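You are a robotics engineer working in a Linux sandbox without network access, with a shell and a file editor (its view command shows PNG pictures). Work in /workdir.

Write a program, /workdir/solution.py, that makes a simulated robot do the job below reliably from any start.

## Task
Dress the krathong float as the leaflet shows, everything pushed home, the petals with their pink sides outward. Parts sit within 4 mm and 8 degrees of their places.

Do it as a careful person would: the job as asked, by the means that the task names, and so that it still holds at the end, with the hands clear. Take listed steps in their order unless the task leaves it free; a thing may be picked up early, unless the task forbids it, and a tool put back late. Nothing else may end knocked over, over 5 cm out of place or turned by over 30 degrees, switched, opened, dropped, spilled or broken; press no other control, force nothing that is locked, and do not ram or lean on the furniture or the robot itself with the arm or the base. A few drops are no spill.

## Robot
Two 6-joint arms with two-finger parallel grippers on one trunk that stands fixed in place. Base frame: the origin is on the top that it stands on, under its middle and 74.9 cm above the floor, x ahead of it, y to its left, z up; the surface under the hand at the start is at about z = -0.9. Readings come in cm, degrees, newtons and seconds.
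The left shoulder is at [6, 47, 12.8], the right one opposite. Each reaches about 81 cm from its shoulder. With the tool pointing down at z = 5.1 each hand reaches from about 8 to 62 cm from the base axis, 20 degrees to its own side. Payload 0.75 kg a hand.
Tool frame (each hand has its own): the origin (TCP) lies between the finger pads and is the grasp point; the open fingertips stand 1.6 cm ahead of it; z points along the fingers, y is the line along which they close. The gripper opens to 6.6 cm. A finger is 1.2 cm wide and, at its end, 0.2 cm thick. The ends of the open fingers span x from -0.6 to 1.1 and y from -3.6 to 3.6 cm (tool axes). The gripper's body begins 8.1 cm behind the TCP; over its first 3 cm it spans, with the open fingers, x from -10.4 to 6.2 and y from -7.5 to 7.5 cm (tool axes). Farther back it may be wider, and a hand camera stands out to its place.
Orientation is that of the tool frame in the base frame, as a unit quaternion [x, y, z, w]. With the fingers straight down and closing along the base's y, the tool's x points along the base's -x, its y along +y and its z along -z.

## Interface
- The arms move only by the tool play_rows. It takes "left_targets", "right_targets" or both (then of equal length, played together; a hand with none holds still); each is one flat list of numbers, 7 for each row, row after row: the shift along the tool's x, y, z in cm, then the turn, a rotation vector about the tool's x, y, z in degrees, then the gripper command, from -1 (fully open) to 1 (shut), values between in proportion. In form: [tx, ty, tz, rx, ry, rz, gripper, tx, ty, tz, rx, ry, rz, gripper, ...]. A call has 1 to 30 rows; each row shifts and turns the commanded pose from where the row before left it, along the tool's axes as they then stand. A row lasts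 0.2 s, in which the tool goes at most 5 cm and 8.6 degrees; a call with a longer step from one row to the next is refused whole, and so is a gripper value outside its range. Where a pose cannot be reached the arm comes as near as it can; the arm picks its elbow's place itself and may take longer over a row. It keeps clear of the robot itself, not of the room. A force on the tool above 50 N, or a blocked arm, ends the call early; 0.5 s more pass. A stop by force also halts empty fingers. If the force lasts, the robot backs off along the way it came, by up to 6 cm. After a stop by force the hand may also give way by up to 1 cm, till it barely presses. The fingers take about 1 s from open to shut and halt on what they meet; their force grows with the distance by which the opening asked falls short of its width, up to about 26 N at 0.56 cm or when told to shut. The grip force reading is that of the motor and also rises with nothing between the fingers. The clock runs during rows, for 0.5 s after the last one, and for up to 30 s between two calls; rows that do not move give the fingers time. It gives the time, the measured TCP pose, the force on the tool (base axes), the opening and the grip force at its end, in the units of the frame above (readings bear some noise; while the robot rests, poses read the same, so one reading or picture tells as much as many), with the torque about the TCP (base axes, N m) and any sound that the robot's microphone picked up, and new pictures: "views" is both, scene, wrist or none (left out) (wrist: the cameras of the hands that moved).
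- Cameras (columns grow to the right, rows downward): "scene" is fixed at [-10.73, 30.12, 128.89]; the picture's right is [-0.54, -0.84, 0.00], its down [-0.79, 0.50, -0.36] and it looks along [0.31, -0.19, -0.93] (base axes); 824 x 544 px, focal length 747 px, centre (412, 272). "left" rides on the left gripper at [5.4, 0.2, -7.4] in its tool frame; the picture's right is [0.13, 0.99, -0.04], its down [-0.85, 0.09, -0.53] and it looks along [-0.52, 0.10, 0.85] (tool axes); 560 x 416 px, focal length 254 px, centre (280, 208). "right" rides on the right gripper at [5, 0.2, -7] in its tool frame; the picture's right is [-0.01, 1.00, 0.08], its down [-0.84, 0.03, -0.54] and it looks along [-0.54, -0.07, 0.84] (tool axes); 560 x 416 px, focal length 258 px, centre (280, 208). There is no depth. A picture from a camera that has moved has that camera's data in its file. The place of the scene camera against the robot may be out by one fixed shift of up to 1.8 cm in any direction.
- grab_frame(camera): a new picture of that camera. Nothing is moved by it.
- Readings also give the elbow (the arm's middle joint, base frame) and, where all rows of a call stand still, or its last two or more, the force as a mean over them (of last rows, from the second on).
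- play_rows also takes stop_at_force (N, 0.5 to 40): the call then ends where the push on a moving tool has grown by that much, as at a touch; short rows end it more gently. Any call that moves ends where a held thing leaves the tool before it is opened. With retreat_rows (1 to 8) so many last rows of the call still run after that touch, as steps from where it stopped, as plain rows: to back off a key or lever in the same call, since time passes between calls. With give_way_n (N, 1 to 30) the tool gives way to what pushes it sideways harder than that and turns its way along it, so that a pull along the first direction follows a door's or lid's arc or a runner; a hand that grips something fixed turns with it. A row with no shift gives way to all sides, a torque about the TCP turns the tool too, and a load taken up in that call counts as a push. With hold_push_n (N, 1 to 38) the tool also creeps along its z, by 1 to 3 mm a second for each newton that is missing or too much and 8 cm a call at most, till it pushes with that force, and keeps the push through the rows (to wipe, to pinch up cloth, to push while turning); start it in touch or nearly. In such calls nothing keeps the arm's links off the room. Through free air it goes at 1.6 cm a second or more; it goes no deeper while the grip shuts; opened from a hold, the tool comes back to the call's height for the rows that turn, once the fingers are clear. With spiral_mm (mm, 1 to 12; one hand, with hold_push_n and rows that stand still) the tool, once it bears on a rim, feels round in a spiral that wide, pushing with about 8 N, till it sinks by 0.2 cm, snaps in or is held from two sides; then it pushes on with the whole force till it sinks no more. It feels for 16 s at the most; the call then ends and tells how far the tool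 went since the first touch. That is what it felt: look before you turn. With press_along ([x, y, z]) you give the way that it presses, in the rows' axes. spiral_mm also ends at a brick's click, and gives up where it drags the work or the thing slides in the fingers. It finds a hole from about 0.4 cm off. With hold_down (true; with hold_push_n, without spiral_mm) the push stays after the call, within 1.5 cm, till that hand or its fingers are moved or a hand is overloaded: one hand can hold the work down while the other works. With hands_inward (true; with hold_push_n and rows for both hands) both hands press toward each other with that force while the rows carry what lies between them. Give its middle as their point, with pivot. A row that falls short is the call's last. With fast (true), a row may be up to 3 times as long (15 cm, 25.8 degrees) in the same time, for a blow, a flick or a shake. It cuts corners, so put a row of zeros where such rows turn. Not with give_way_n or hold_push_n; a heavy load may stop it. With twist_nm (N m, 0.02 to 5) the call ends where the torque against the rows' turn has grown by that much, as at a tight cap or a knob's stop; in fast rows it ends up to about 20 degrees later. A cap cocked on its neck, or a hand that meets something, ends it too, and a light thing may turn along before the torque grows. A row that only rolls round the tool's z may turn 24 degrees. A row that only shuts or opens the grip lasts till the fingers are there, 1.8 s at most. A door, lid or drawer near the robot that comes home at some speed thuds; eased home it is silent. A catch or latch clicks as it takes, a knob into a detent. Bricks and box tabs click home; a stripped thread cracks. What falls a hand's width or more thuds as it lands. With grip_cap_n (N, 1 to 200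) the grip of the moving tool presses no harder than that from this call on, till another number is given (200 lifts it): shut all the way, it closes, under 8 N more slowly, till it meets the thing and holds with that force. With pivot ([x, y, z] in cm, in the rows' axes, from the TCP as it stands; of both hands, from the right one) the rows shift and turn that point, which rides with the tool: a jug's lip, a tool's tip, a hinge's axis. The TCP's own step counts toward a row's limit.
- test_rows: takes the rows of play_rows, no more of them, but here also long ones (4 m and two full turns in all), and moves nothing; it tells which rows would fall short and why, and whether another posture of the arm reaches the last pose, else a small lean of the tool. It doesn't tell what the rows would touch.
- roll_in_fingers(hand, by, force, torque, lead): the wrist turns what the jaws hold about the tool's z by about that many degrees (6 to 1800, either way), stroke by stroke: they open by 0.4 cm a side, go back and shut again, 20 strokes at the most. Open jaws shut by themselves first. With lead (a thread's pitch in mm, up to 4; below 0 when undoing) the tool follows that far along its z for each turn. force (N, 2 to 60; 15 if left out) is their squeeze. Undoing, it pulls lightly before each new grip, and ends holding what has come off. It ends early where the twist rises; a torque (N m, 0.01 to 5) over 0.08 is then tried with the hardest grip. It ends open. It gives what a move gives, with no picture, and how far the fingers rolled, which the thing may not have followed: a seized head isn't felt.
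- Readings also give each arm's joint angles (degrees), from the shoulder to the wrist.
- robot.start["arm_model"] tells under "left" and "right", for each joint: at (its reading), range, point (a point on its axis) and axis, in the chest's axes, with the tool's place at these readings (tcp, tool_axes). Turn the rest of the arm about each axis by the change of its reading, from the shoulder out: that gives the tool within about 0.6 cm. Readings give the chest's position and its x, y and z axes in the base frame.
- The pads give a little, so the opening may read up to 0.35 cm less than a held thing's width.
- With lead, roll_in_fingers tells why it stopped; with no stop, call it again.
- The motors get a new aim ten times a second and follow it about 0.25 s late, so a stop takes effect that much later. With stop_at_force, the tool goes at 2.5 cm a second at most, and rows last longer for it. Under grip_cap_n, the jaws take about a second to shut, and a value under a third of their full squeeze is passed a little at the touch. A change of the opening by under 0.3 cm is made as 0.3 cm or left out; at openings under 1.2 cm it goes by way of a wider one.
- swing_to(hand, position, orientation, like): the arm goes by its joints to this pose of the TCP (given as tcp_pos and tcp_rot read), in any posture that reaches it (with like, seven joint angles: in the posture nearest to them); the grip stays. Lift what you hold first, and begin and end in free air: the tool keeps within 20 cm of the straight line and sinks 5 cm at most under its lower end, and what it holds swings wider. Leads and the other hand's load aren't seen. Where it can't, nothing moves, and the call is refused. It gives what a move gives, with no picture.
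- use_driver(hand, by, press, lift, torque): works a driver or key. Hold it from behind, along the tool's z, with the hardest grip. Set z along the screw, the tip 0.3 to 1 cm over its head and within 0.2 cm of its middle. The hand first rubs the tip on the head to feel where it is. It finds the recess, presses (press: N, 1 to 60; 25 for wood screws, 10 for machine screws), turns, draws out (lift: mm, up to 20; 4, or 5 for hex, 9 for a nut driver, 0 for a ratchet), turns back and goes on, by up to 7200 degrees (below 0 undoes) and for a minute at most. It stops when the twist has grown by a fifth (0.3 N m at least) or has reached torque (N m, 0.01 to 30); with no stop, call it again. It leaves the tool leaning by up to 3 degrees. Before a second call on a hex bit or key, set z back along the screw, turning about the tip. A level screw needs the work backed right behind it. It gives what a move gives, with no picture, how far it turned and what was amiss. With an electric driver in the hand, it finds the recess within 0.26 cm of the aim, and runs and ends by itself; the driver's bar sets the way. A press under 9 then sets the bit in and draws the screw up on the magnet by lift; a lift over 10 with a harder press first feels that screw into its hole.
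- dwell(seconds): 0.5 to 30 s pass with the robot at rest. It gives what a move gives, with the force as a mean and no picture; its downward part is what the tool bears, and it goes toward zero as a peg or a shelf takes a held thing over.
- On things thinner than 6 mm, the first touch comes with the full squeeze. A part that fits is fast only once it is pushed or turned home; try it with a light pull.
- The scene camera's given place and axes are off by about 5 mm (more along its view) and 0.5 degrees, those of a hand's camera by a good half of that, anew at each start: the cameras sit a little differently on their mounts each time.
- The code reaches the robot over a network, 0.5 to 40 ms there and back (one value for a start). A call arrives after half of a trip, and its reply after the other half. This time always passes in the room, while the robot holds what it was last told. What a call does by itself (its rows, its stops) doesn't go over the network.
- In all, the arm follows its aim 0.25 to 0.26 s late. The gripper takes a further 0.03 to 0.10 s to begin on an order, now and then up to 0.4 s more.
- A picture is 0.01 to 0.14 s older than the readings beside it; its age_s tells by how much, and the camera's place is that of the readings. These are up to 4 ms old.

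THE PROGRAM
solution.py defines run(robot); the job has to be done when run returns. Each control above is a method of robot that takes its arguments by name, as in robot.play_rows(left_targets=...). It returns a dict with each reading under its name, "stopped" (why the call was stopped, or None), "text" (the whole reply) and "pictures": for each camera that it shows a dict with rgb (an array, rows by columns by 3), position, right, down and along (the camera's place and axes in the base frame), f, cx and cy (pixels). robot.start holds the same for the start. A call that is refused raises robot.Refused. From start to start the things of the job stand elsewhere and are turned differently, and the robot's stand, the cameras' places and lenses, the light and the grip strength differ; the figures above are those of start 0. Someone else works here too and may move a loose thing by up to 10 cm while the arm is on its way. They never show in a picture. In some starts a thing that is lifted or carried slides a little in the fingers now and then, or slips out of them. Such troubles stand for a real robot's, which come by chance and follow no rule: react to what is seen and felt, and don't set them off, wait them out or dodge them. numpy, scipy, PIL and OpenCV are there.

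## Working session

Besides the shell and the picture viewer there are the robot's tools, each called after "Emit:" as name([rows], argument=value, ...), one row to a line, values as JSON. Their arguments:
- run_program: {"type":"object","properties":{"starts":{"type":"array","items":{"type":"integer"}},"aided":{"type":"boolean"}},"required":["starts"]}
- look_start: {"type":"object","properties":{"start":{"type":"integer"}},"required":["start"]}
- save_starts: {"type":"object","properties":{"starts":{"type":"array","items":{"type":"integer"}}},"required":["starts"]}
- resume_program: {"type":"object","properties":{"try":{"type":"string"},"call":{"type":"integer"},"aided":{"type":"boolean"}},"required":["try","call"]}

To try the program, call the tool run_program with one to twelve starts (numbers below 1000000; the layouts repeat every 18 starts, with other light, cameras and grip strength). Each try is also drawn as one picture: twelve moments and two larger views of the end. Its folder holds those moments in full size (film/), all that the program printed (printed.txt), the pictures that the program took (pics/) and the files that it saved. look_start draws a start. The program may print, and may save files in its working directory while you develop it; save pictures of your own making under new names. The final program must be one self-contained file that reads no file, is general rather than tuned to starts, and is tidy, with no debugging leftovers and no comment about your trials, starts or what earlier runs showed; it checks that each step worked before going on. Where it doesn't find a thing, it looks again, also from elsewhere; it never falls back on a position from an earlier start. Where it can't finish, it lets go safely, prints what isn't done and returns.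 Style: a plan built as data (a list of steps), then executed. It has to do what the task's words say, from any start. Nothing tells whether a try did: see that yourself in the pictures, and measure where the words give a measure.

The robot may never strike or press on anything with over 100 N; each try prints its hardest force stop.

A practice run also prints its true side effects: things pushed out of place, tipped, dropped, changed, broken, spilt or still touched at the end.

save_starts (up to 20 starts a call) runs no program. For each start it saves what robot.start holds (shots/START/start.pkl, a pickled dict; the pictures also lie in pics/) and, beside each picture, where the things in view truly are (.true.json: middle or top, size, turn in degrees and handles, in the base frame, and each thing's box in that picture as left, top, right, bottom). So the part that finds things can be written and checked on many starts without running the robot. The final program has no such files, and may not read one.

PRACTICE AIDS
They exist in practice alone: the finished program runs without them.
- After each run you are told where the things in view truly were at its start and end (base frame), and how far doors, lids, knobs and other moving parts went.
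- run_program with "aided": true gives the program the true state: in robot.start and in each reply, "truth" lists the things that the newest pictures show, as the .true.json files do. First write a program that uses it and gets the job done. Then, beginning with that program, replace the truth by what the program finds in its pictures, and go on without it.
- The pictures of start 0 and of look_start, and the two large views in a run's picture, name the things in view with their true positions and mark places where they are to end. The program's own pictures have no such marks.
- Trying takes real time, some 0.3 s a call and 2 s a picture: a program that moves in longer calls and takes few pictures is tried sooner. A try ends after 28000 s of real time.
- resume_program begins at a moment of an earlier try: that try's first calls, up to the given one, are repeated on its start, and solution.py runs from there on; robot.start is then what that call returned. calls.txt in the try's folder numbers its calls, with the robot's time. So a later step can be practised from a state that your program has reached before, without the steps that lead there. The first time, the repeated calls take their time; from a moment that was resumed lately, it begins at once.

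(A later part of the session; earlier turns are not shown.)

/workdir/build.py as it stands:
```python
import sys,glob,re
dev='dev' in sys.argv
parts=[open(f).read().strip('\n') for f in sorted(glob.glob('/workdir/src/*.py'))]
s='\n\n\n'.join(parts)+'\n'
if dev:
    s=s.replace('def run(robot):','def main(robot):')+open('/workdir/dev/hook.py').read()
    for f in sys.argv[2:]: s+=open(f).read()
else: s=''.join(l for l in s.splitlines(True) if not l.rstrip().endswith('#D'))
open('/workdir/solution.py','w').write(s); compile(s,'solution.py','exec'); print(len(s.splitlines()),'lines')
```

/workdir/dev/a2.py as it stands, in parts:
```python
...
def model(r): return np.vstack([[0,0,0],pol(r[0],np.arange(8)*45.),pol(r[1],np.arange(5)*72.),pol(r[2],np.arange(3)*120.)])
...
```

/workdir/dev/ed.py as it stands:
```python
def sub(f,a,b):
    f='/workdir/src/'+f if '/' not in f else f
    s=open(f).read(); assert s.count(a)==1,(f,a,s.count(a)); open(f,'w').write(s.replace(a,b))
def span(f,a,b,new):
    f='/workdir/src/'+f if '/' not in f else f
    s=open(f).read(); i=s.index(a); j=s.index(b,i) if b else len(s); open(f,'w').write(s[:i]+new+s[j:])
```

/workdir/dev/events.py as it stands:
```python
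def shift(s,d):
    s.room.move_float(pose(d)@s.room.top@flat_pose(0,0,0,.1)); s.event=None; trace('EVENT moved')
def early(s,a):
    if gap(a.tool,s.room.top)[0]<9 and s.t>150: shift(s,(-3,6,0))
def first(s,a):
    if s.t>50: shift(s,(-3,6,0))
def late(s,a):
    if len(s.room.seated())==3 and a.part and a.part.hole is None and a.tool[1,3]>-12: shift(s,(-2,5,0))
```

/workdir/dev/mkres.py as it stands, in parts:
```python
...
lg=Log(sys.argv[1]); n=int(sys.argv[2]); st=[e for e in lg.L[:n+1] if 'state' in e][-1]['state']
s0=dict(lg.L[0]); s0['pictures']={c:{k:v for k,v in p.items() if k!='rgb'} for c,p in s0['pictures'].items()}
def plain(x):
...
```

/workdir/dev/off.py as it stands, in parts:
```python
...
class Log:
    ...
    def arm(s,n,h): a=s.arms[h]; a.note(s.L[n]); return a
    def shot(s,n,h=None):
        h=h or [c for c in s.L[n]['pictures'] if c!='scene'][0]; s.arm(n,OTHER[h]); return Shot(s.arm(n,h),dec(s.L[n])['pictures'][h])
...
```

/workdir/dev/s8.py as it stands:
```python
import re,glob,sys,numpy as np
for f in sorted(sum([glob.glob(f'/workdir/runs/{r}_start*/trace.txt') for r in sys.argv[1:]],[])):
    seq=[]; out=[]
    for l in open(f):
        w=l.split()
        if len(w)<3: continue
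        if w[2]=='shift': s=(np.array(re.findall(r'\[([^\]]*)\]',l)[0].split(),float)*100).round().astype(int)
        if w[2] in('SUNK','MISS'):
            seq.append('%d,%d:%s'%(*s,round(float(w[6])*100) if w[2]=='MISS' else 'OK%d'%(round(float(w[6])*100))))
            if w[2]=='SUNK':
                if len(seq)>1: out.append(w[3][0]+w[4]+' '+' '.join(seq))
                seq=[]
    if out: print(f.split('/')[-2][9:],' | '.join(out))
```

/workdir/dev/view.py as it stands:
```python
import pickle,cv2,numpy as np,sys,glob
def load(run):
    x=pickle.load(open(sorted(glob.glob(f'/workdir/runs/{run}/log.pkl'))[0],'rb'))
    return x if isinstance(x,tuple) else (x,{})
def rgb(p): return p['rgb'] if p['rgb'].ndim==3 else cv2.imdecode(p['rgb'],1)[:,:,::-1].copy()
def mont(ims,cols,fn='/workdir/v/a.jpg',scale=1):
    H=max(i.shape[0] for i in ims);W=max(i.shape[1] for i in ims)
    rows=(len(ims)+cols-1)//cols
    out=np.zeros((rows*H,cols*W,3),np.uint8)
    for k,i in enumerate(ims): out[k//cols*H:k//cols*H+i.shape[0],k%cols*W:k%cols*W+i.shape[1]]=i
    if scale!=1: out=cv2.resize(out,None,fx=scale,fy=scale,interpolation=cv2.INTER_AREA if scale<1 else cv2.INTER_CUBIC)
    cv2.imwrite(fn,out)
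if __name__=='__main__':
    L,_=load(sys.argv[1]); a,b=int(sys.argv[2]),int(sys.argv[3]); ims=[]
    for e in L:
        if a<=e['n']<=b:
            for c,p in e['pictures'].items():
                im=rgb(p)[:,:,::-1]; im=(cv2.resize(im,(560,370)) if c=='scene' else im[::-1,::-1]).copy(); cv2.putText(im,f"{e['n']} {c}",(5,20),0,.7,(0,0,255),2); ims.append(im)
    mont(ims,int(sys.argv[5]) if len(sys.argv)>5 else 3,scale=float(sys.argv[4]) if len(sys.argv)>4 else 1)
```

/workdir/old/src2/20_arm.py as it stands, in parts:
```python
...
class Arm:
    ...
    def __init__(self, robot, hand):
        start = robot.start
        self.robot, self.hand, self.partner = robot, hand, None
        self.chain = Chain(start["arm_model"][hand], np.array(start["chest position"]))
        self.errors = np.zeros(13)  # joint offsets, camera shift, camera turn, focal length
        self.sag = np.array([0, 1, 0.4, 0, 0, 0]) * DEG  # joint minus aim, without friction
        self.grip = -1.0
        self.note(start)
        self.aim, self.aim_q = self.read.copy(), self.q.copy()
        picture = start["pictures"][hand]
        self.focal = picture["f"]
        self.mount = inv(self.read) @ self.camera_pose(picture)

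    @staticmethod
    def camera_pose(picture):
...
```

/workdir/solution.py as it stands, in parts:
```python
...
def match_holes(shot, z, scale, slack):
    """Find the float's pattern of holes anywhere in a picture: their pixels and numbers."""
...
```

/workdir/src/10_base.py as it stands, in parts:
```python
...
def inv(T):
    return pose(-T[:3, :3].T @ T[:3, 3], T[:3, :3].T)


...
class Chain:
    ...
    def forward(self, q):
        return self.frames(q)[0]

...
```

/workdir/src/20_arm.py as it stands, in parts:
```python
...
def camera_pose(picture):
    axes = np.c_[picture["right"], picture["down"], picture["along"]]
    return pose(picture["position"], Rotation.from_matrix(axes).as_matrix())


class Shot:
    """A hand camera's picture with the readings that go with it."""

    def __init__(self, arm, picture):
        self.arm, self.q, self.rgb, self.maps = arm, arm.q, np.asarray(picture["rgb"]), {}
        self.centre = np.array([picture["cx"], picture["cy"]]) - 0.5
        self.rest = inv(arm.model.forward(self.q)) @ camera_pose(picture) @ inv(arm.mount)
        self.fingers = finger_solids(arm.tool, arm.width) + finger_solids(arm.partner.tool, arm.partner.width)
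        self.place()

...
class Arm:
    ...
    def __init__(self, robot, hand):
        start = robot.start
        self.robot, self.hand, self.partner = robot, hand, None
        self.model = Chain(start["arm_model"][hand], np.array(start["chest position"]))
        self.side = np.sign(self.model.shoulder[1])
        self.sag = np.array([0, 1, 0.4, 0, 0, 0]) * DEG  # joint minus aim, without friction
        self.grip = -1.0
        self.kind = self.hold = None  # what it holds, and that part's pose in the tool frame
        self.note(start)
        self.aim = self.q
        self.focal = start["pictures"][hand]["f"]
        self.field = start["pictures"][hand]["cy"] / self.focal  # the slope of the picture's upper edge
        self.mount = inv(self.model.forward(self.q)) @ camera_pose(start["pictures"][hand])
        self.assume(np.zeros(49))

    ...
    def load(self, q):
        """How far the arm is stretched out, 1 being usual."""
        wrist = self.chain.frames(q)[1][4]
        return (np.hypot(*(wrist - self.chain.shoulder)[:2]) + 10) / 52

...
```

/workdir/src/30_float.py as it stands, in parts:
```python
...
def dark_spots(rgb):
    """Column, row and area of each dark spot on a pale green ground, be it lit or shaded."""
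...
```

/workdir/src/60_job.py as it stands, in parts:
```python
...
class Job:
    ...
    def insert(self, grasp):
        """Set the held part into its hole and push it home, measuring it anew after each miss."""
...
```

```bash
cd /workdir && python - <<'E'
exec(open('/workdir/dev/off.py').read())
ims=[]
for s in(2002,2006):
    lg=Log('026_start%d'%s)
    for n in(11,17,22):
        sh=lg.shot(n); im=sh.rgb[:,:,::-1].copy()
        for x,y,a in dark_spots(sh.rgb): cv2.circle(im,(int(x),int(y)),7,(0,0,255),1)
        print(s,n,np.median(sh.rgb[120:170,240:320].reshape(-1,3),0)); ims.append(im)
mont(ims,3)
E
```

```text
2002 11 [ 87. 173. 169.]
2002 17 [ 89. 176. 173.]
2002 22 [185. 200. 154.]
2006 11 [230. 196. 144.]
2006 17 [228. 195. 142.]
2006 22 [209. 222. 181.]
```

View /workdir/v/a.jpg

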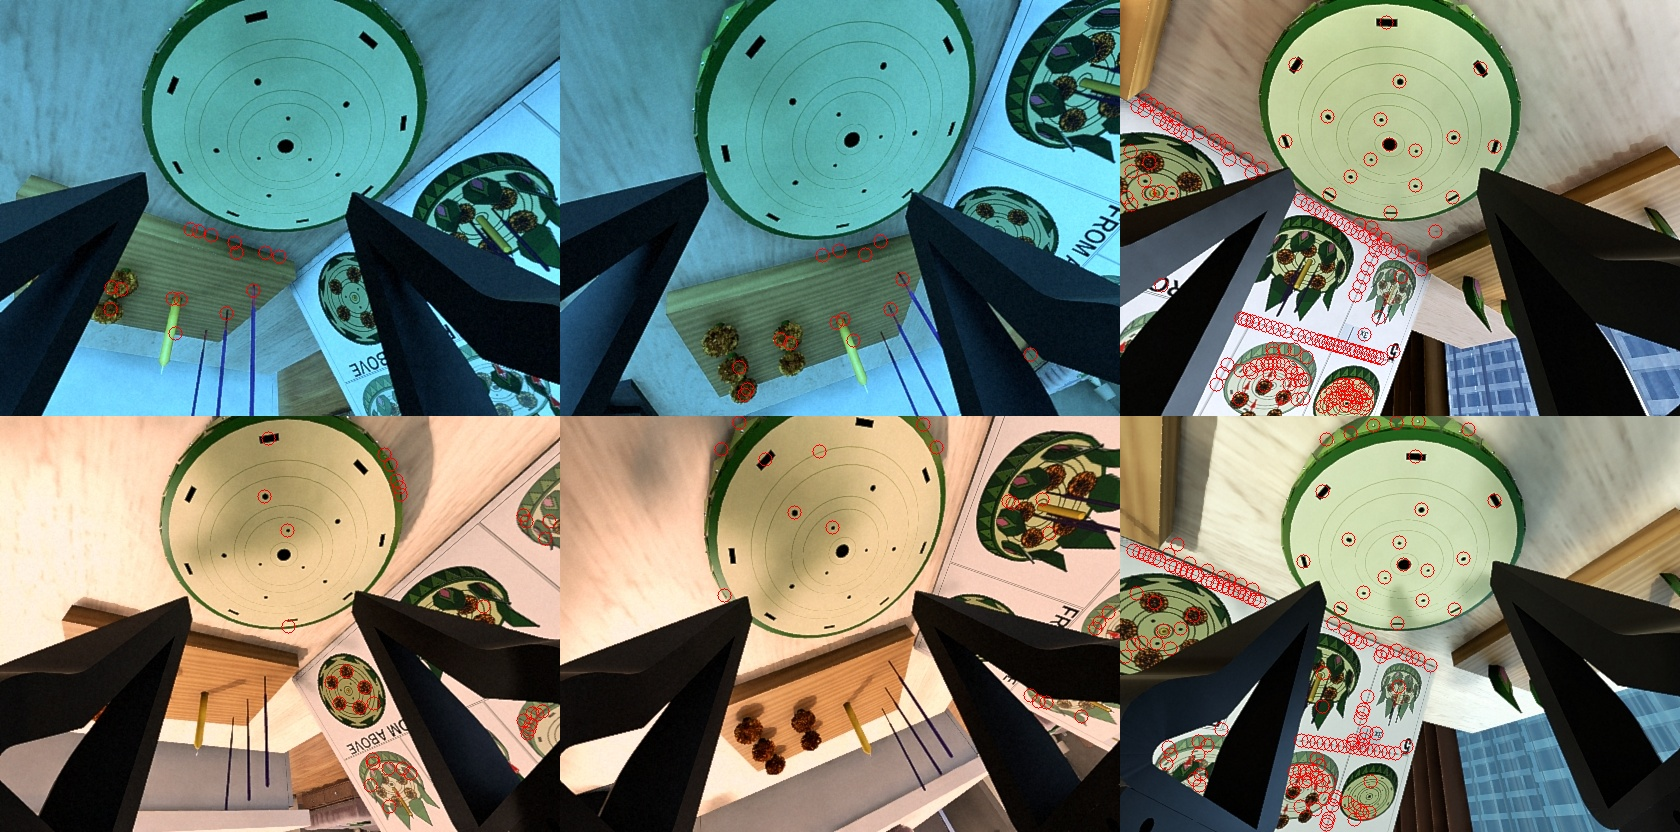

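Emit:
save_starts(starts=[3000,3001,3002,3003,3004,3005,3006,3007,3008,3009,3010,3011,3012,3013,3014,3015,3016,3017,3018,3019])

```text
shots/3000: start.pkl, pics/000_scene.true.json, pics/000_right.true.json, pics/000_left.true.json
shots/3001: start.pkl, pics/000_scene.true.json, pics/000_right.true.json, pics/000_left.true.json
shots/3002: start.pkl, pics/000_scene.true.json, pics/000_right.true.json, pics/000_left.true.json
shots/3003: start.pkl, pics/000_scene.true.json, pics/000_right.true.json, pics/000_left.true.json
shots/3004: start.pkl, pics/000_scene.true.json, pics/000_right.true.json, pics/000_left.true.json
shots/3005: start.pkl, pics/000_scene.true.json, pics/000_right.true.json, pics/000_left.true.json
shots/3006: start.pkl, pics/000_scene.true.json, pics/000_right.true.json, pics/000_left.true.json
shots/3007: start.pkl, pics/000_scene.true.json, pics/000_right.true.json, pics/000_left.true.json
shots/3008: start.pkl, pics/000_scene.true.json, pics/000_right.true.json, pics/000_left.true.json
shots/3009: start.pkl, pics/000_scene.true.json, pics/000_right.true.json, pics/000_left.true.json
shots/3010: start.pkl, pics/000_scene.true.json, pics/000_right.true.json, pics/000_left.true.json
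shots/3011: start.pkl, pics/000_scene.true.json, pics/000_right.true.json, pics/000_left.true.json
shots/3012: start.pkl, pics/000_scene.true.json, pics/000_right.true.json, pics/000_left.true.json
shots/3013: start.pkl, pics/000_scene.true.json, pics/000_right.true.json, pics/000_left.true.json
shots/3014: start.pkl, pics/000_scene.true.json, pics/000_right.true.json, pics/000_left.true.json
shots/3015: start.pkl, pics/000_scene.true.json, pics/000_right.true.json, pics/000_left.true.json
shots/3016: start.pkl, pics/000_scene.true.json, pics/000_right.true.json, pics/000_left.true.json
shots/3017: start.pkl, pics/000_scene.true.json, pics/000_right.true.json, pics/000_left.true.json
shots/3018: start.pkl, pics/000_scene.true.json, pics/000_right.true.json, pics/000_left.true.json
shots/3019: start.pkl, pics/000_scene.true.json, pics/000_right.true.json, pics/000_left.true.json
```

Emit:
save_starts(starts=[3020,3021,3022,3023,3024,3025,3026,3027,3028,3029,3030,3031,3032,3033,3034,3035,3036,3037,3038,3039])

```text
shots/3020: start.pkl, pics/000_scene.true.json, pics/000_right.true.json, pics/000_left.true.json
shots/3021: start.pkl, pics/000_scene.true.json, pics/000_right.true.json, pics/000_left.true.json
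shots/3022: start.pkl, pics/000_scene.true.json, pics/000_right.true.json, pics/000_left.true.json
shots/3023: start.pkl, pics/000_scene.true.json, pics/000_right.true.json, pics/000_left.true.json
shots/3024: start.pkl, pics/000_scene.true.json, pics/000_right.true.json, pics/000_left.true.json
shots/3025: start.pkl, pics/000_scene.true.json, pics/000_right.true.json, pics/000_left.true.json
shots/3026: start.pkl, pics/000_scene.true.json, pics/000_right.true.json, pics/000_left.true.json
shots/3027: start.pkl, pics/000_scene.true.json, pics/000_right.true.json, pics/000_left.true.json
shots/3028: start.pkl, pics/000_scene.true.json, pics/000_right.true.json, pics/000_left.true.json
shots/3029: start.pkl, pics/000_scene.true.json, pics/000_right.true.json, pics/000_left.true.json
shots/3030: start.pkl, pics/000_scene.true.json, pics/000_right.true.json, pics/000_left.true.json
shots/3031: start.pkl, pics/000_scene.true.json, pics/000_right.true.json, pics/000_left.true.json
shots/3032: start.pkl, pics/000_scene.true.json, pics/000_right.true.json, pics/000_left.true.json
shots/3033: start.pkl, pics/000_scene.true.json, pics/000_right.true.json, pics/000_left.true.json
shots/3034: start.pkl, pics/000_scene.true.json, pics/000_right.true.json, pics/000_left.true.json
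shots/3035: start.pkl, pics/000_scene.true.json, pics/000_right.true.json, pics/000_left.true.json
shots/3036: start.pkl, pics/000_scene.true.json, pics/000_right.true.json, pics/000_left.true.json
shots/3037: start.pkl, pics/000_scene.true.json, pics/000_right.true.json, pics/000_left.true.json
shots/3038: start.pkl, pics/000_scene.true.json, pics/000_right.true.json, pics/000_left.true.json
shots/3039: start.pkl, pics/000_scene.true.json, pics/000_right.true.json, pics/000_left.true.json
```

Emit:
save_starts(starts=[3040,3041,3042,3043,3044,3045,3046,3047,3048,3049,3050,3051,3052,3053,3054,3055,3056,3057,3058,3059])

```text
shots/3040: start.pkl, pics/000_scene.true.json, pics/000_right.true.json, pics/000_left.true.json
shots/3041: start.pkl, pics/000_scene.true.json, pics/000_right.true.json, pics/000_left.true.json
shots/3042: start.pkl, pics/000_scene.true.json, pics/000_right.true.json, pics/000_left.true.json
shots/3043: start.pkl, pics/000_scene.true.json, pics/000_right.true.json, pics/000_left.true.json
shots/3044: start.pkl, pics/000_scene.true.json, pics/000_right.true.json, pics/000_left.true.json
shots/3045: start.pkl, pics/000_scene.true.json, pics/000_right.true.json, pics/000_left.true.json
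shots/3046: start.pkl, pics/000_scene.true.json, pics/000_right.true.json, pics/000_left.true.json
shots/3047: start.pkl, pics/000_scene.true.json, pics/000_right.true.json, pics/000_left.true.json
shots/3048: start.pkl, pics/000_scene.true.json, pics/000_right.true.json, pics/000_left.true.json
shots/3049: start.pkl, pics/000_scene.true.json, pics/000_right.true.json, pics/000_left.true.json
shots/3050: start.pkl, pics/000_scene.true.json, pics/000_right.true.json, pics/000_left.true.json
shots/3051: start.pkl, pics/000_scene.true.json, pics/000_right.true.json, pics/000_left.true.json
shots/3052: start.pkl, pics/000_scene.true.json, pics/000_right.true.json, pics/000_left.true.json
shots/3053: start.pkl, pics/000_scene.true.json, pics/000_right.true.json, pics/000_left.true.json
shots/3054: start.pkl, pics/000_scene.true.json, pics/000_right.true.json, pics/000_left.true.json
shots/3055: start.pkl, pics/000_scene.true.json, pics/000_right.true.json, pics/000_left.true.json
shots/3056: start.pkl, pics/000_scene.true.json, pics/000_right.true.json, pics/000_left.true.json
shots/3057: start.pkl, pics/000_scene.true.json, pics/000_right.true.json, pics/000_left.true.json
shots/3058: start.pkl, pics/000_scene.true.json, pics/000_right.true.json, pics/000_left.true.json
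shots/3059: start.pkl, pics/000_scene.true.json, pics/000_right.true.json, pics/000_left.true.json
```

Emit:
save_starts(starts=[3060,3061,3062,3063,3064,3065,3066,3067,3068,3069,3070,3071,3072,3073,3074,3075,3076,3077,3078,3079])

```text
shots/3060: start.pkl, pics/000_scene.true.json, pics/000_right.true.json, pics/000_left.true.json
shots/3061: start.pkl, pics/000_scene.true.json, pics/000_right.true.json, pics/000_left.true.json
shots/3062: start.pkl, pics/000_scene.true.json, pics/000_right.true.json, pics/000_left.true.json
shots/3063: start.pkl, pics/000_scene.true.json, pics/000_right.true.json, pics/000_left.true.json
shots/3064: start.pkl, pics/000_scene.true.json, pics/000_right.true.json, pics/000_left.true.json
shots/3065: start.pkl, pics/000_scene.true.json, pics/000_right.true.json, pics/000_left.true.json
shots/3066: start.pkl, pics/000_scene.true.json, pics/000_right.true.json, pics/000_left.true.json
shots/3067: start.pkl, pics/000_scene.true.json, pics/000_right.true.json, pics/000_left.true.json
shots/3068: start.pkl, pics/000_scene.true.json, pics/000_right.true.json, pics/000_left.true.json
shots/3069: start.pkl, pics/000_scene.true.json, pics/000_right.true.json, pics/000_left.true.json
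shots/3070: start.pkl, pics/000_scene.true.json, pics/000_right.true.json, pics/000_left.true.json
shots/3071: start.pkl, pics/000_scene.true.json, pics/000_right.true.json, pics/000_left.true.json
shots/3072: start.pkl, pics/000_scene.true.json, pics/000_right.true.json, pics/000_left.true.json
shots/3073: start.pkl, pics/000_scene.true.json, pics/000_right.true.json, pics/000_left.true.json
shots/3074: start.pkl, pics/000_scene.true.json, pics/000_right.true.json, pics/000_left.true.json
shots/3075: start.pkl, pics/000_scene.true.json, pics/000_right.true.json, pics/000_left.true.json
shots/3076: start.pkl, pics/000_scene.true.json, pics/000_right.true.json, pics/000_left.true.json
shots/3077: start.pkl, pics/000_scene.true.json, pics/000_right.true.json, pics/000_left.true.json
shots/3078: start.pkl, pics/000_scene.true.json, pics/000_right.true.json, pics/000_left.true.json
shots/3079: start.pkl, pics/000_scene.true.json, pics/000_right.true.json, pics/000_left.true.json
```

Emit:
save_starts(starts=[3080,3081,3082,3083,3084,3085,3086,3087,3088,3089,3090,3091,3092,3093,3094,3095,3096,3097,2002,2006])

```text
shots/3080: start.pkl, pics/000_scene.true.json, pics/000_right.true.json, pics/000_left.true.json
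shots/3081: start.pkl, pics/000_scene.true.json, pics/000_right.true.json, pics/000_left.true.json
shots/3082: start.pkl, pics/000_scene.true.json, pics/000_right.true.json, pics/000_left.true.json
shots/3083: start.pkl, pics/000_scene.true.json, pics/000_right.true.json, pics/000_left.true.json
shots/3084: start.pkl, pics/000_scene.true.json, pics/000_right.true.json, pics/000_left.true.json
shots/3085: start.pkl, pics/000_scene.true.json, pics/000_right.true.json, pics/000_left.true.json
shots/3086: start.pkl, pics/000_scene.true.json, pics/000_right.true.json, pics/000_left.true.json
shots/3087: start.pkl, pics/000_scene.true.json, pics/000_right.true.json, pics/000_left.true.json
shots/3088: start.pkl, pics/000_scene.true.json, pics/000_right.true.json, pics/000_left.true.json
shots/3089: start.pkl, pics/000_scene.true.json, pics/000_right.true.json, pics/000_left.true.json
shots/3090: start.pkl, pics/000_scene.true.json, pics/000_right.true.json, pics/000_left.true.json
shots/3091: start.pkl, pics/000_scene.true.json, pics/000_right.true.json, pics/000_left.true.json
shots/3092: start.pkl, pics/000_scene.true.json, pics/000_right.true.json, pics/000_left.true.json
shots/3093: start.pkl, pics/000_scene.true.json, pics/000_right.true.json, pics/000_left.true.json
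shots/3094: start.pkl, pics/000_scene.true.json, pics/000_right.true.json, pics/000_left.true.json
shots/3095: start.pkl, pics/000_scene.true.json, pics/000_right.true.json, pics/000_left.true.json
shots/3096: start.pkl, pics/000_scene.true.json, pics/000_right.true.json, pics/000_left.true.json
shots/3097: start.pkl, pics/000_scene.true.json, pics/000_right.true.json, pics/000_left.true.json
shots/2002: start.pkl, pics/000_scene.true.json, pics/000_right.true.json, pics/000_left.true.json
shots/2006: start.pkl, pics/000_scene.true.json, pics/000_right.true.json, pics/000_left.true.json
```

```bash
cd /workdir
cat > dev/t6.py <<'E'
import sys,glob,pickle,numpy as np,cv2,os; sys.path.insert(0,'/workdir/dev')
from view import mont
np.set_printoptions(precision=2,suppress=True,linewidth=200)
R=[]
for d in glob.glob('/workdir/shots/*'):
    for h in('left','right'):
        im=cv2.imread(f'{d}/pics/000_{h}.png'); x=im[:,:,::-1].reshape(-1,3).astype(float); g=cv2.cvtColor(im,cv2.COLOR_BGR2GRAY).astype(np.float32)
        u=x[x.max(1)<250]; u=u[u.sum(1)>np.median(u.sum(1))]; c=np.median(np.log((u[:,[0,2]]+1)/(u[:,1:2]+1)),0)
        lap=np.abs(g-cv2.GaussianBlur(g,(0,0),1)); sharp=np.percentile(lap,99.5)/np.percentile(np.abs(g-cv2.GaussianBlur(g,(0,0),4)),99.5)
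        R.append((os.path.basename(d)+h[0],f'{d}/pics/000_{h}.png',*c,np.percentile(g,70),(x.max(1)>250).mean(),np.median(lap)/np.percentile(g,70)*100,sharp))
X=np.array([r[2:] for r in R]); print(len(R)); print(np.percentile(X,[0,1,5,25,50,75,95,99,100],axis=0).T)
pick=[]
for col,sg,n in[(0,1,4),(0,-1,4),(1,1,2),(1,-1,2),(2,1,4),(3,-1,3),(4,-1,3),(5,1,2)]:
    pick+=[i for i in np.argsort(sg*X[:,col]) if i not in pick][:n]
ims=[]
for i in pick:
    im=cv2.resize(cv2.imread(R[i][1]),(280,208),interpolation=cv2.INTER_AREA); cv2.putText(im,R[i][0],(3,14),0,.5,(0,0,255),2); ims.append(im); print(R[i][0],X[i])
mont(ims,6)
E
python dev/t6.py
```

```text
356
[[ -0.56  -0.12  -0.07  -0.02   0.02   0.06   0.12   0.17   0.22]
 [ -0.51  -0.35  -0.31  -0.22  -0.16  -0.1   -0.05  -0.01   0.13]
 [106.   119.55 132.   150.75 165.   183.   208.5  226.25 254.  ]
 [  0.     0.     0.     0.     0.     0.01   0.12   0.27   0.63]
 [  0.26   0.35   0.42   0.54   0.66   0.83   1.04   1.16   1.18]
 [  0.25   0.27   0.29   0.38   0.45   0.54   0.65   0.68   0.7 ]]
2002l [ -0.56   0.1  152.     0.09   1.17   0.51]
3015l [ -0.34   0.13 254.     0.63   0.26   0.53]
3080r [ -0.13  -0.17 162.     0.     0.49   0.46]
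3034l [ -0.13  -0.06 187.     0.08   0.4    0.63]
3046l [  0.22  -0.13 141.     0.     0.85   0.31]
2006l [  0.22  -0.24 184.     0.15   0.74   0.5 ]
1024l [  0.18  -0.27 150.     0.     1.02   0.47]
1034r [  0.18  -0.17 166.     0.01   0.55   0.61]
1055l [  0.17  -0.51 243.     0.35   0.62   0.51]
3037r [  0.04  -0.41 149.     0.     1.17   0.55]
3067r [  0.    -0.   176.     0.     0.95   0.4 ]
3059l [ -0.06  -0.01 146.     0.     0.89   0.32]
3033l [  0.04  -0.14 106.     0.     0.66   0.37]
3078r [ -0.05  -0.26 108.     0.     0.94   0.43]
3017l [  0.05  -0.16 113.     0.     0.55   0.29]
3051r [ -0.04  -0.15 119.     0.     0.82   0.36]
3082l [  0.13  -0.3  229.     0.34   0.61   0.69]
3000r [  0.09  -0.28 244.     0.31   0.31   0.36]
3021l [  0.14  -0.27 207.     0.23   0.74   0.45]
3074r [ -0.04  -0.24 149.     0.     1.18   0.44]
3076l [  0.1   -0.31 132.     0.     1.17   0.65]
12r [ -0.01  -0.16 125.     0.     1.15   0.62]
3058l [  0.05  -0.18 177.     0.     0.37   0.25]
1059l [  0.03  -0.06 173.     0.     0.46   0.25]
```

View /workdir/v/a.jpg

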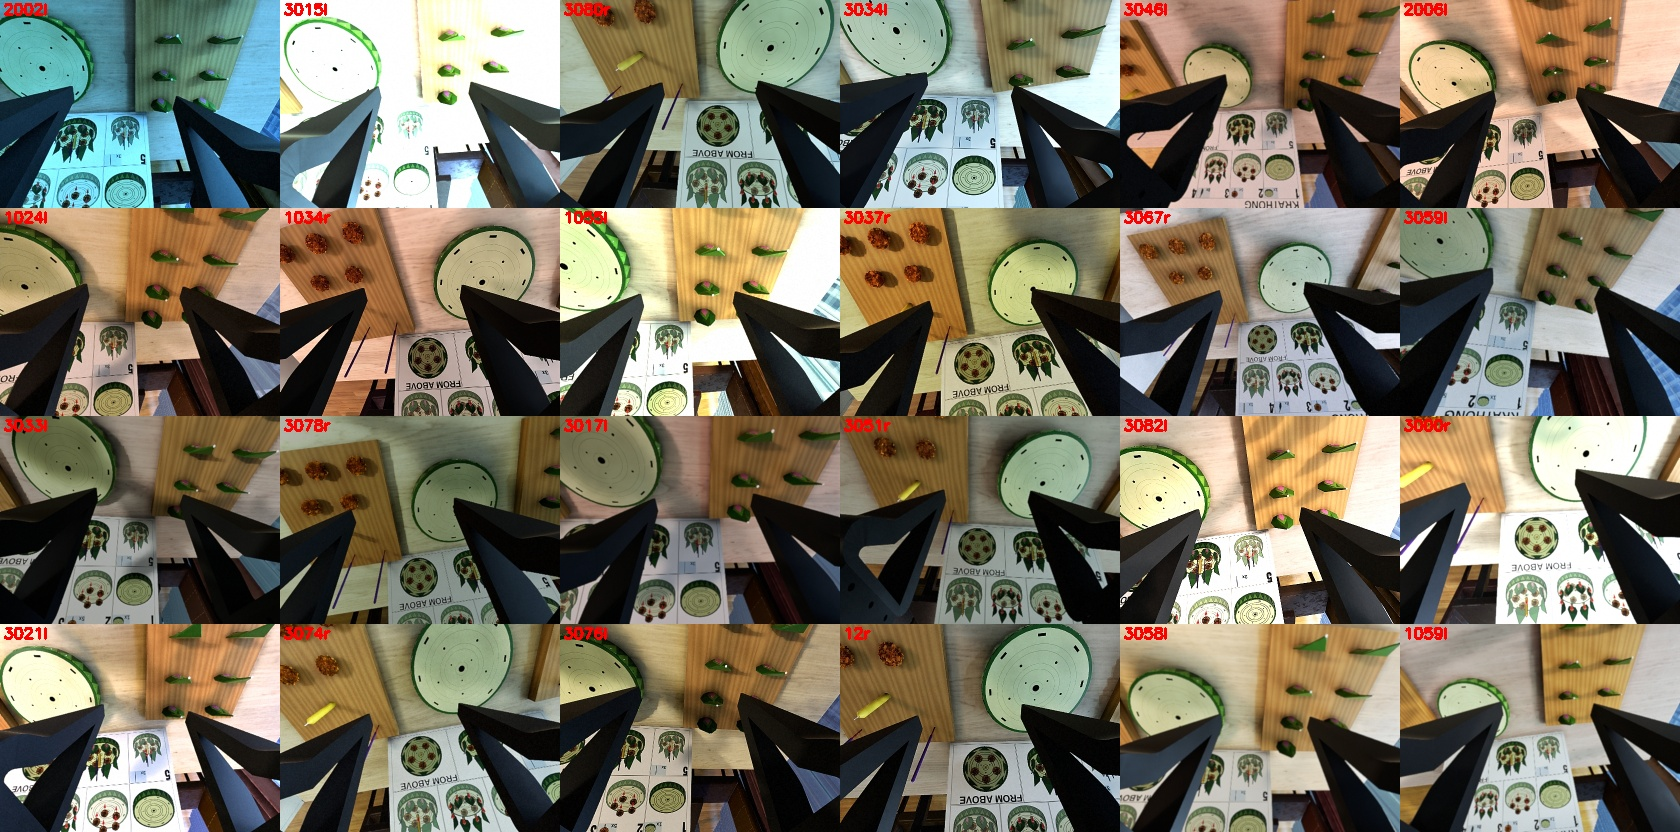

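```bash
cd /workdir && cat > dev/t7.py <<'E'
import sys,glob,pickle,numpy as np,cv2,os,json
np.set_printoptions(precision=2,suppress=True,linewidth=200)
R=[];N=[]
def rat(c): return np.log(np.array([c[0],c[2]])/c[1])
for d in glob.glob('/workdir/shots/*'):
    for h in('left','right'):
        rgb=cv2.imread(f'{d}/pics/000_{h}.png')[:,:,::-1]; t=[t for t in json.load(open(f'{d}/pics/000_{h}.true.json'))['things'] if 'float' in t['name']]
        if not t: continue
        k=[k for k in t[0] if 'box' in k][0]; l,tp,r,b=map(int,t[0][k]); w,hh=r-l,b-tp
        if min(w,hh)<70: continue
        p=rgb[tp+hh//4:b-hh//3,l+w//4:r-w//4].reshape(-1,3).astype(float); p=p[p[:,1]>np.median(p[:,1])-1]; f=np.median(p,0)
        x=rgb.reshape(-1,3).astype(float)+1; u=x[x.sum(1)>=np.median(x.sum(1))]; lr=np.log(u[:,[0,2]]/u[:,1:2]); v=u[u[:,2]/u[:,1]>=np.median(u[:,2]/u[:,1])]; m=x[x.min(1)>=np.percentile(x.min(1),70)]
        E=[np.zeros(2),np.median(lr,0),rat(u.mean(0)),rat(np.percentile(x,80,axis=0)),rat(np.percentile(x,90,axis=0)),rat(v.mean(0)),rat(m.mean(0)),rat(x.mean(0))]
        R.append([rat(f)-e for e in E]+E); N.append(os.path.basename(d)+h[0])
R=np.array(R); print(R.shape)
for i,n in enumerate('none medratio brightmean p80 p90 bluehalf minch mean'.split()):
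    print(n,'est med',np.median(R[:,8+i],0),'std',R[:,i].std(0).round(3).tolist(),*np.percentile(R[:,i],[0,1,50,99,100],axis=0).T,[N[j] for j in np.argsort(-np.abs(R[:,i]-np.median(R[:,i],0)).max(1))[:3]])
E
python dev/t7.py
```

```text
(356, 16, 2)
none est med [0. 0.] std [0.064, 0.08] [-0.66 -0.18 -0.04  0.1   0.16] [-0.49 -0.44 -0.23 -0.05  0.  ] ['2002l', '1056l', '3076r']
medratio est med [ 0.01 -0.14] std [0.032, 0.059] [-0.19 -0.15 -0.06 -0.    0.  ] [-0.31 -0.22 -0.07  0.02  0.03] ['3033l', '3033r', '1020l']
brightmean est med [ 0.04 -0.16] std [0.031, 0.054] [-0.18 -0.17 -0.09 -0.03  0.  ] [-0.25 -0.21 -0.06  0.03  0.06] ['3033l', '3033r', '1020l']
p80 est med [ 0.01 -0.13] std [0.035, 0.06] [-0.21 -0.16 -0.05 -0.    0.01] [-0.32 -0.26 -0.09 -0.    0.01] ['3033r', '3033l', '3087r']
p90 est med [ 0.   -0.07] std [0.032, 0.068] [-0.15 -0.14 -0.05  0.    0.01] [-0.37 -0.32 -0.15 -0.02  0.01] ['3033r', '3087r', '1056r']
bluehalf est med [ 0.01 -0.05] std [0.028, 0.06] [-0.14 -0.12 -0.05  0.    0.02] [-0.4  -0.35 -0.16 -0.06 -0.  ] ['3033l', '3033r', '3087r']
minch est med [ 0.   -0.09] std [0.025, 0.053] [-0.14 -0.12 -0.05 -0.    0.01] [-0.35 -0.29 -0.13 -0.04  0.  ] ['3033l', '3033r', '3087r']
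mean est med [ 0.05 -0.19] std [0.038, 0.057] [-0.22 -0.19 -0.1  -0.03  0.04] [-0.23 -0.18 -0.03  0.08  0.11] ['3033l', '3033r', '1038l']
```

```bash
cd /workdir && python - <<'E'
import sys; sys.path.insert(0,'/workdir/dev')
from ed import *
sub('20_arm.py','''class Shot:
''','''def white_balance(rgb):
    """The gains that take a camera's colour cast away, by the palest things in one of its pictures."""
    paleness = rgb.min(2)
    gains = np.array([1, 1, 0.92]) / (rgb[paleness >= np.percentile(paleness, 70)].mean(0) + 1)
    return gains / gains.min()


class Shot:
''')
sub('20_arm.py','''        self.arm, self.q, self.rgb, self.maps = arm, arm.q, np.asarray(picture["rgb"]), {}
''','''        self.arm, self.q, self.maps = arm, arm.q, {}
        self.rgb = np.minimum(picture["rgb"] * arm.gains + 0.5, 255).astype(np.uint8)
''')
sub('20_arm.py','''        self.focal = start["pictures"][hand]["f"]
        self.field = start["pictures"][hand]["cy"] / self.focal  # the slope of the picture's upper edge
        self.mount = inv(self.model.forward(self.q)) @ camera_pose(start["pictures"][hand])
''','''        picture = start["pictures"][hand]
        self.focal, self.gains = picture["f"], white_balance(np.asarray(picture["rgb"]))
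        self.field = picture["cy"] / self.focal  # the slope of the picture's upper edge
        self.mount = inv(self.model.forward(self.q)) @ camera_pose(picture)
''')
sub('/workdir/dev/mkres.py',"s0['pictures']={c:{k:v for k,v in p.items() if k!='rgb'}","s0['pictures']={c:dict(p,rgb=rgb(p)[::20,::20])")
E
python dev/s8.py 026 | cut -c1-250; grep -E "gauge |hover|MISS|SUNK|register|peek" runs/026_start2005/trace.txt | grep -B4 -A4 "MISS petal 5" | cut -c1-150 | head -40; grep -B20 TROUBLE runs/026_start1020/trace.txt | grep -E "incense|candle"
```

```text
1020 p7 0,0:8 -10,0:OK194
1055 m9 0,0:-6 0,0:-10 5,0:-10 5,0:1 0,10:OK189 | p3 0,0:21 -10,0:OK191 | p5 -5,0:-7 -5,0:-20 10,0:OK187 | i15 0,0:-14 10,0:OK188
15 p5 0,0:7 -10,0:5 -5,0:12 -10,10:-6 -5,-15:OK180 | p5 -5,-15:11 -5,-5:OK181 | p5 -5,-5:6 -5,0:2 -10,-10:OK179
2001 p8 0,0:6 -5,0:OK188 | i15 0,0:-18 5,0:OK171
2003 p4 0,0:-1 0,0:OK191 | i15 0,0:-4 0,0:-1 0,0:OK197
2005 p5 0,0:7 -10,0:5 -5,0:OK183 | p5 -5,0:9 -5,0:OK183 | p5 -5,0:13 -10,0:4 -5,0:9 -10,5:-7 -5,-10:OK185 | p3 -5,-10:5 -5,-5:OK177 | p4 -5,-5:-7 0,0:OK183 | i15 0,0:-11 5,0:OK179
2007 p5 0,0:14 -10,0:-1 -5,0:OK181 | i15 0,0:-3 0,0:OK191
333 583 register [ 6  7  5  8  0 15  3 14] [ 0.12  0.05 -0.22  0.01  0.   -0.04] 0.24
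358 631 gauge petal [2.69 0.02 4.18] [-0.1  -0.04 -0.1 ] [ 0.2   0.48 -0.02] [0.54 0.66] 0.76 1
362 638 hover [ 0.02  0.02 -0.01] [0.58 0.66] 0.76
362 638 register [ 5  0 16  7] [-0.33  0.27  0.31 -0.01  0.06 -0.17] 0.34
369 644 MISS petal 5 0 0.07
380 656 gauge petal [2.69 0.01 4.19] [-0.01 -0.01  0.02] [ 0.09 -0.39 -0.19] [0.54 0.65] 0.76 1
384 663 hover [ 0.03  0.01 -0.03] [0.59 0.65] 0.76
384 663 register [ 5  0 16  7] [-0.77  1.45  0.2  -0.04 -0.04 -0.81] 0.44
391 669 MISS petal 5 1 0.05
403 681 gauge petal [2.71 0.03 4.16] [ 0.01  0.01 -0.01] [0.1  0.13 0.17] [0.51 0.65] 0.76 1
407 689 hover [ 0.01  0.03 -0.01] [0.57 0.65] 0.76
407 689 register [ 5  0 16  7] [-0.7   1.03  0.05 -0.04 -0.07 -0.46] 0.39
427 706 SUNK petal 5 2 1.83
--
542 871 register [ 0 14  7] [ 0.07 -0.03  0.27 -0.05 -0.    0.02] 0.1
565 914 gauge petal [ 2.87 -0.05  4.1 ] [ 0.01 -0.12 -0.2 ] [ 0.76  0.87 -0.86] [0.56 0.66] 0.76 1
569 921 hover [-0.    0.01 -0.01] [0.55 0.66] 0.76
569 921 register [ 5  0 16  7] [-0.04  0.16  0.21 -0.04 -0.03  0.1 ] 0.48
587 937 MISS petal 5 0 0.09
598 949 gauge petal [ 2.89 -0.12  4.06] [ 0.02 -0.08 -0.04] [ 0.67 -0.05 -0.09] [0.55 0.66] 0.76 1
602 957 hover [ 0.01  0.01 -0.  ] [0.55 0.67] 0.76
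602 957 register [ 5  0 16  7] [-0.77  1.88  0.26 -0.03 -0.03 -1.18] 0.47
614 966 SUNK petal 5 1 1.83
--
665 1039 register [14  0 15 16  5] [-0.08  0.26  0.28 -0.   -0.   -0.09] 0.19
691 1092 gauge petal [2.72 0.   4.08] [-0.08 -0.07 -0.16] [ 0.57  0.85 -0.03] [0.56 0.65] 0.76 1
695 1099 hover [ 0.01  0.01 -0.01] [0.55 0.65] 0.76
695 1099 register [ 5  0 16] [-0.04  0.8   0.32 -0.03  0.02 -0.23] 0.31
720 1122 MISS petal 5 0 0.13
731 1134 gauge petal [ 2.73 -0.12  4.05] [-0.   -0.13 -0.04] [ 1.05 -0.19 -0.78] [0.53 0.66] 0.76 1
735 1142 hover [ 0.03  0.01 -0.01] [0.52 0.67] 0.76
735 1142 register [ 5  0 16 14] [-0.77  0.94  0.24 -0.03  0.04 -0.92] 0.47
759 1164 MISS petal 5 1 0.04
771 1177 gauge petal [ 2.77 -0.06  4.03] [ 0.03  0.05 -0.01] [-0.54  0.09  0.22] [0.55 0.66] 0.76 1
775 1184 hover [ 0.01  0.01 -0.01] [0.56 0.66] 0.76
775 1184 register [ 5  0 16] [-0.27  0.14  0.26 -0.04  0.04 -0.05] 0.39
801 1208 MISS petal 5 2 0.09
813 1221 gauge petal [ 2.8  -0.02  4.02] [0.03 0.04 0.  ] [-0.22  0.59  0.18] [0.55 0.66] 0.76 1
817 1229 hover [ 0.01  0.   -0.01] [0.55 0.66] 0.76
817 1229 register [ 5 16  0] [-0.92  1.48  0.3  -0.04  0.01 -0.83] 0.39
1114 1624 seated candle 0 True [-0.05 -0.05  0.06] 0.91 0.51
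1114 1624 seated incense 14 True [0.05 0.32 0.12] 7.45 0.44
1114 1624 seated incense 15 True [ 0.01  0.08 -0.12] 3.23 0.48
1114 1624 seated incense 16 True [ 0.01  0.02 -0.09] 2.93 0.53
```

```bash
cd /workdir && cat dev/kk.py; python dev/kk.py 026_start2005:358,362,695,817; awk '$1>=695 && $1<=722' runs/026_start2005/trace.txt | cut -c1-110; grep -E "hover|MISS|SUNK" runs/026_start15/trace.txt | grep -B1 "petal 5" | cut -c1-80
```

```text
"""python dev/kk.py RUNDIR:n,n ..."""
exec(open('/workdir/dev/off.py').read())
N=dict(orange='marigold',green='petal',yellow='candle',purple='incense'); ims=[]
for spec in sys.argv[1:]:
    name,ns=spec.split(':'); lg=Log(name); ns=list(map(int,ns.split(',')))
    for t,shots,tint,T,floor in lg.ex['kept']:
        if any(n in ns for n,h in shots):
          for n,h in shots: ims.append(draw(lg.shot(n,h),Kind(N[tint],lg.L[n]['state']['s']).solids,T,size=330,pad=30,floor=floor,txt=f'{name[-3:]} {n} {t} {h}'))
mont(ims,5)
695 1099 hover [ 0.01  0.01 -0.01] [0.55 0.65] 0.76
695 1099 register [ 5  0 16] [-0.04  0.8   0.32 -0.03  0.02 -0.23] 0.31
695 1099 shift [-0.05  0.  ]
696 1100 creep -0.59 [ 0.06 -0.05  2.17] [ 0.5 -0.7  4.1] 0.76
697 1101 creep -0.61 [ 0.04 -0.04  1.49] [-0.2  0.7  2.7] 0.76
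698 1102 creep -0.57 [-0.01  0.05  0.92] [ 0.6 -1.8  3.4] 0.76
699 1102 creep -0.57 [-0.08  0.08  0.33] [ 1.  -1.4  4.4] 0.76
702 1106 creep -0.56 [ 0.05 -0.04  2.12] [ 0.4 -2.5  3.5] 0.76
703 1107 creep -0.59 [-0.04  0.07  1.47] [ 1.  -0.7  3.6] 0.76
704 1107 creep -0.56 [ 0.03 -0.01  0.88] [ 0.9 -2.   3.6] 0.76
705 1108 creep -0.53 [0.15 0.1  0.38] [ 1.6 -1.6  4.1] 0.76
708 1112 creep -0.52 [ 0.04 -0.04  1.86] [ 1.4 -1.8  5.1] 0.76
709 1112 creep -0.5 [-0.07 -0.02  1.34] [ 1.4 -1.8  3.6] 0.76
710 1113 creep -0.49 [-0.03 -0.12  0.94] [ 2.5 -2.5  4.3] 0.76
711 1114 creep -0.59 [-0.11 -0.03  0.42] [ 1.4 -1.1  4.4] 0.76
714 1117 creep -0.53 [ 0.05 -0.2   2.06] [ 1.1 -2.4  4.1] 0.76
715 1118 creep -0.57 [ 0.01 -0.14  1.58] [ 0.3 -1.3  3.9] 0.76
716 1119 creep -0.62 [-0.09  0.03  0.93] [ 1.1 -1.6  5. ] 0.76
717 1120 creep -0.58 [-0.04  0.12  0.24] [-0.9  1.6  3.2] 0.76
718 1120 creep -0.35 [ 0.01  0.05 -0.05] [-2.6  2.3  5. ] 0.76
719 1121 creep -0.35 [ 0.02 -0.07 -0.12] [-0.2  1.7  6.3] 0.76
720 1122 creep -0.35 [ 0.14 -0.18 -0.13] [ 0.2  2.5 12.3] 0.77
720 1122 MISS petal 5 0 0.13
721 1123 creep 0.65 [ 0.07  0.19 -0.32] [-4.9  5.1 -0.5] 0.76
722 1123 creep 0.65 [-0.1   0.15  0.  ] [-3.9  4.5 -3.8] 0.76
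358 635 hover [ 0.06  0.01 -0.05] [0.53 0.64] 0.74
365 641 MISS petal 5 0 0.07
380 660 hover [0.04 0.05 0.  ] [0.54 0.63] 0.74
388 666 MISS petal 5 1 0.05
404 686 hover [0. 0. 0.] [0.54 0.64] 0.74
418 698 MISS petal 5 2 0.12
433 717 hover [ 0.03  0.02 -0.  ] [0.56 0.63] 0.74
444 727 MISS petal 5 3 -0.06
459 746 hover [ 0.04  0.04 -0.01] [0.56 0.62] 0.74
485 768 SUNK petal 5 4 1.8
--
624 980 hover [ 0.03 -0.02 -0.01] [0.44 0.65] 0.74
631 985 MISS petal 5 0 0.11
648 1007 hover [ 0.01 -0.03  0.04] [0.41 0.65] 0.74
674 1029 SUNK petal 5 1 1.81
--
806 1222 hover [ 0.02  0.03 -0.01] [0.49 0.62] 0.74
833 1246 MISS petal 5 0 0.06
849 1265 hover [ 0. -0. -0.] [0.42 0.63] 0.74
857 1271 MISS petal 5 1 0.02
874 1292 hover [ 0.02  0.04 -0.  ] [0.49 0.64] 0.74
899 1313 SUNK petal 5 2 1.79
--
1089 1573 hover [-0.01 -0.04  0.01] [0.43 0.67] 0.74
1103 1584 SUNK petal 5 0 1.83
```

View /workdir/v/a.jpg

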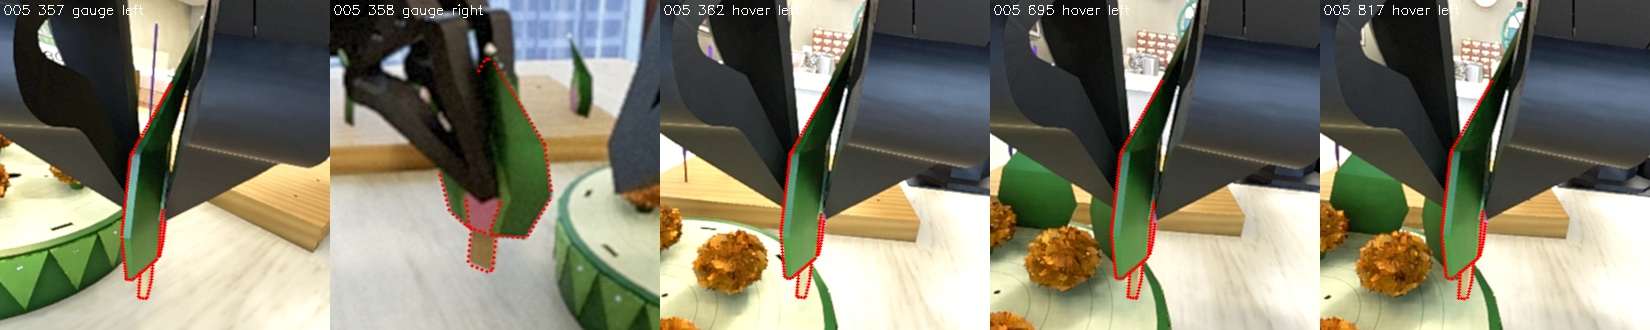

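```bash
cd /workdir && python - <<'E'
exec(open('/workdir/dev/off.py').read())
import gc
for s in(2002,2006,1055,2001):
    lg=None; gc.collect(); lg=Log('026_start%d'%s); E=[e for e in lg.L if e.get('state',{}).get('step')=='learn_arms'][:16]
    print(s,[a.gains for a in lg.arms.values()],[len(match_holes(lg.shot(e['n']),e['state']['top'][2,3],.96,.8)[1]) for e in E])
E
python build.py dev && python dev/fake.py 4 && cp solution.py old/sol027.py
```

```text
2002 [array([2.01, 1.17, 1.  ]), array([1.02, 1.  , 1.02])] [16, 15, 15, 15, 15, 17, 17, 14, 16, 16, 15, 16, 17, 15, 15, 16]
2006 [array([1.  , 1.18, 1.27]), array([1.01, 1.  , 1.  ])] [16, 17, 16, 15, 16, 16, 15, 17, 16, 17, 16, 15, 16, 17, 17, 16]
1055 [array([1.03, 1.02, 1.  ]), array([1.  , 1.01, 1.08])] [17, 17, 16, 16, 17, 15, 16, 16, 16, 16, 16, 16, 15, 15, 16, 16]
2001 [array([1.15, 1.07, 1.  ]), array([1.  , 1.01, 1.01])] [16, 15, 17, 14, 15, 15, 16, 14, 12, 15, 16, 15, 15, 16, 13, 17]
1922 lines
The krathong is dressed.
4 seated 17 hits 0 miss 0 noview 0 trouble 0 986 1372 END 89.91 90.04
```

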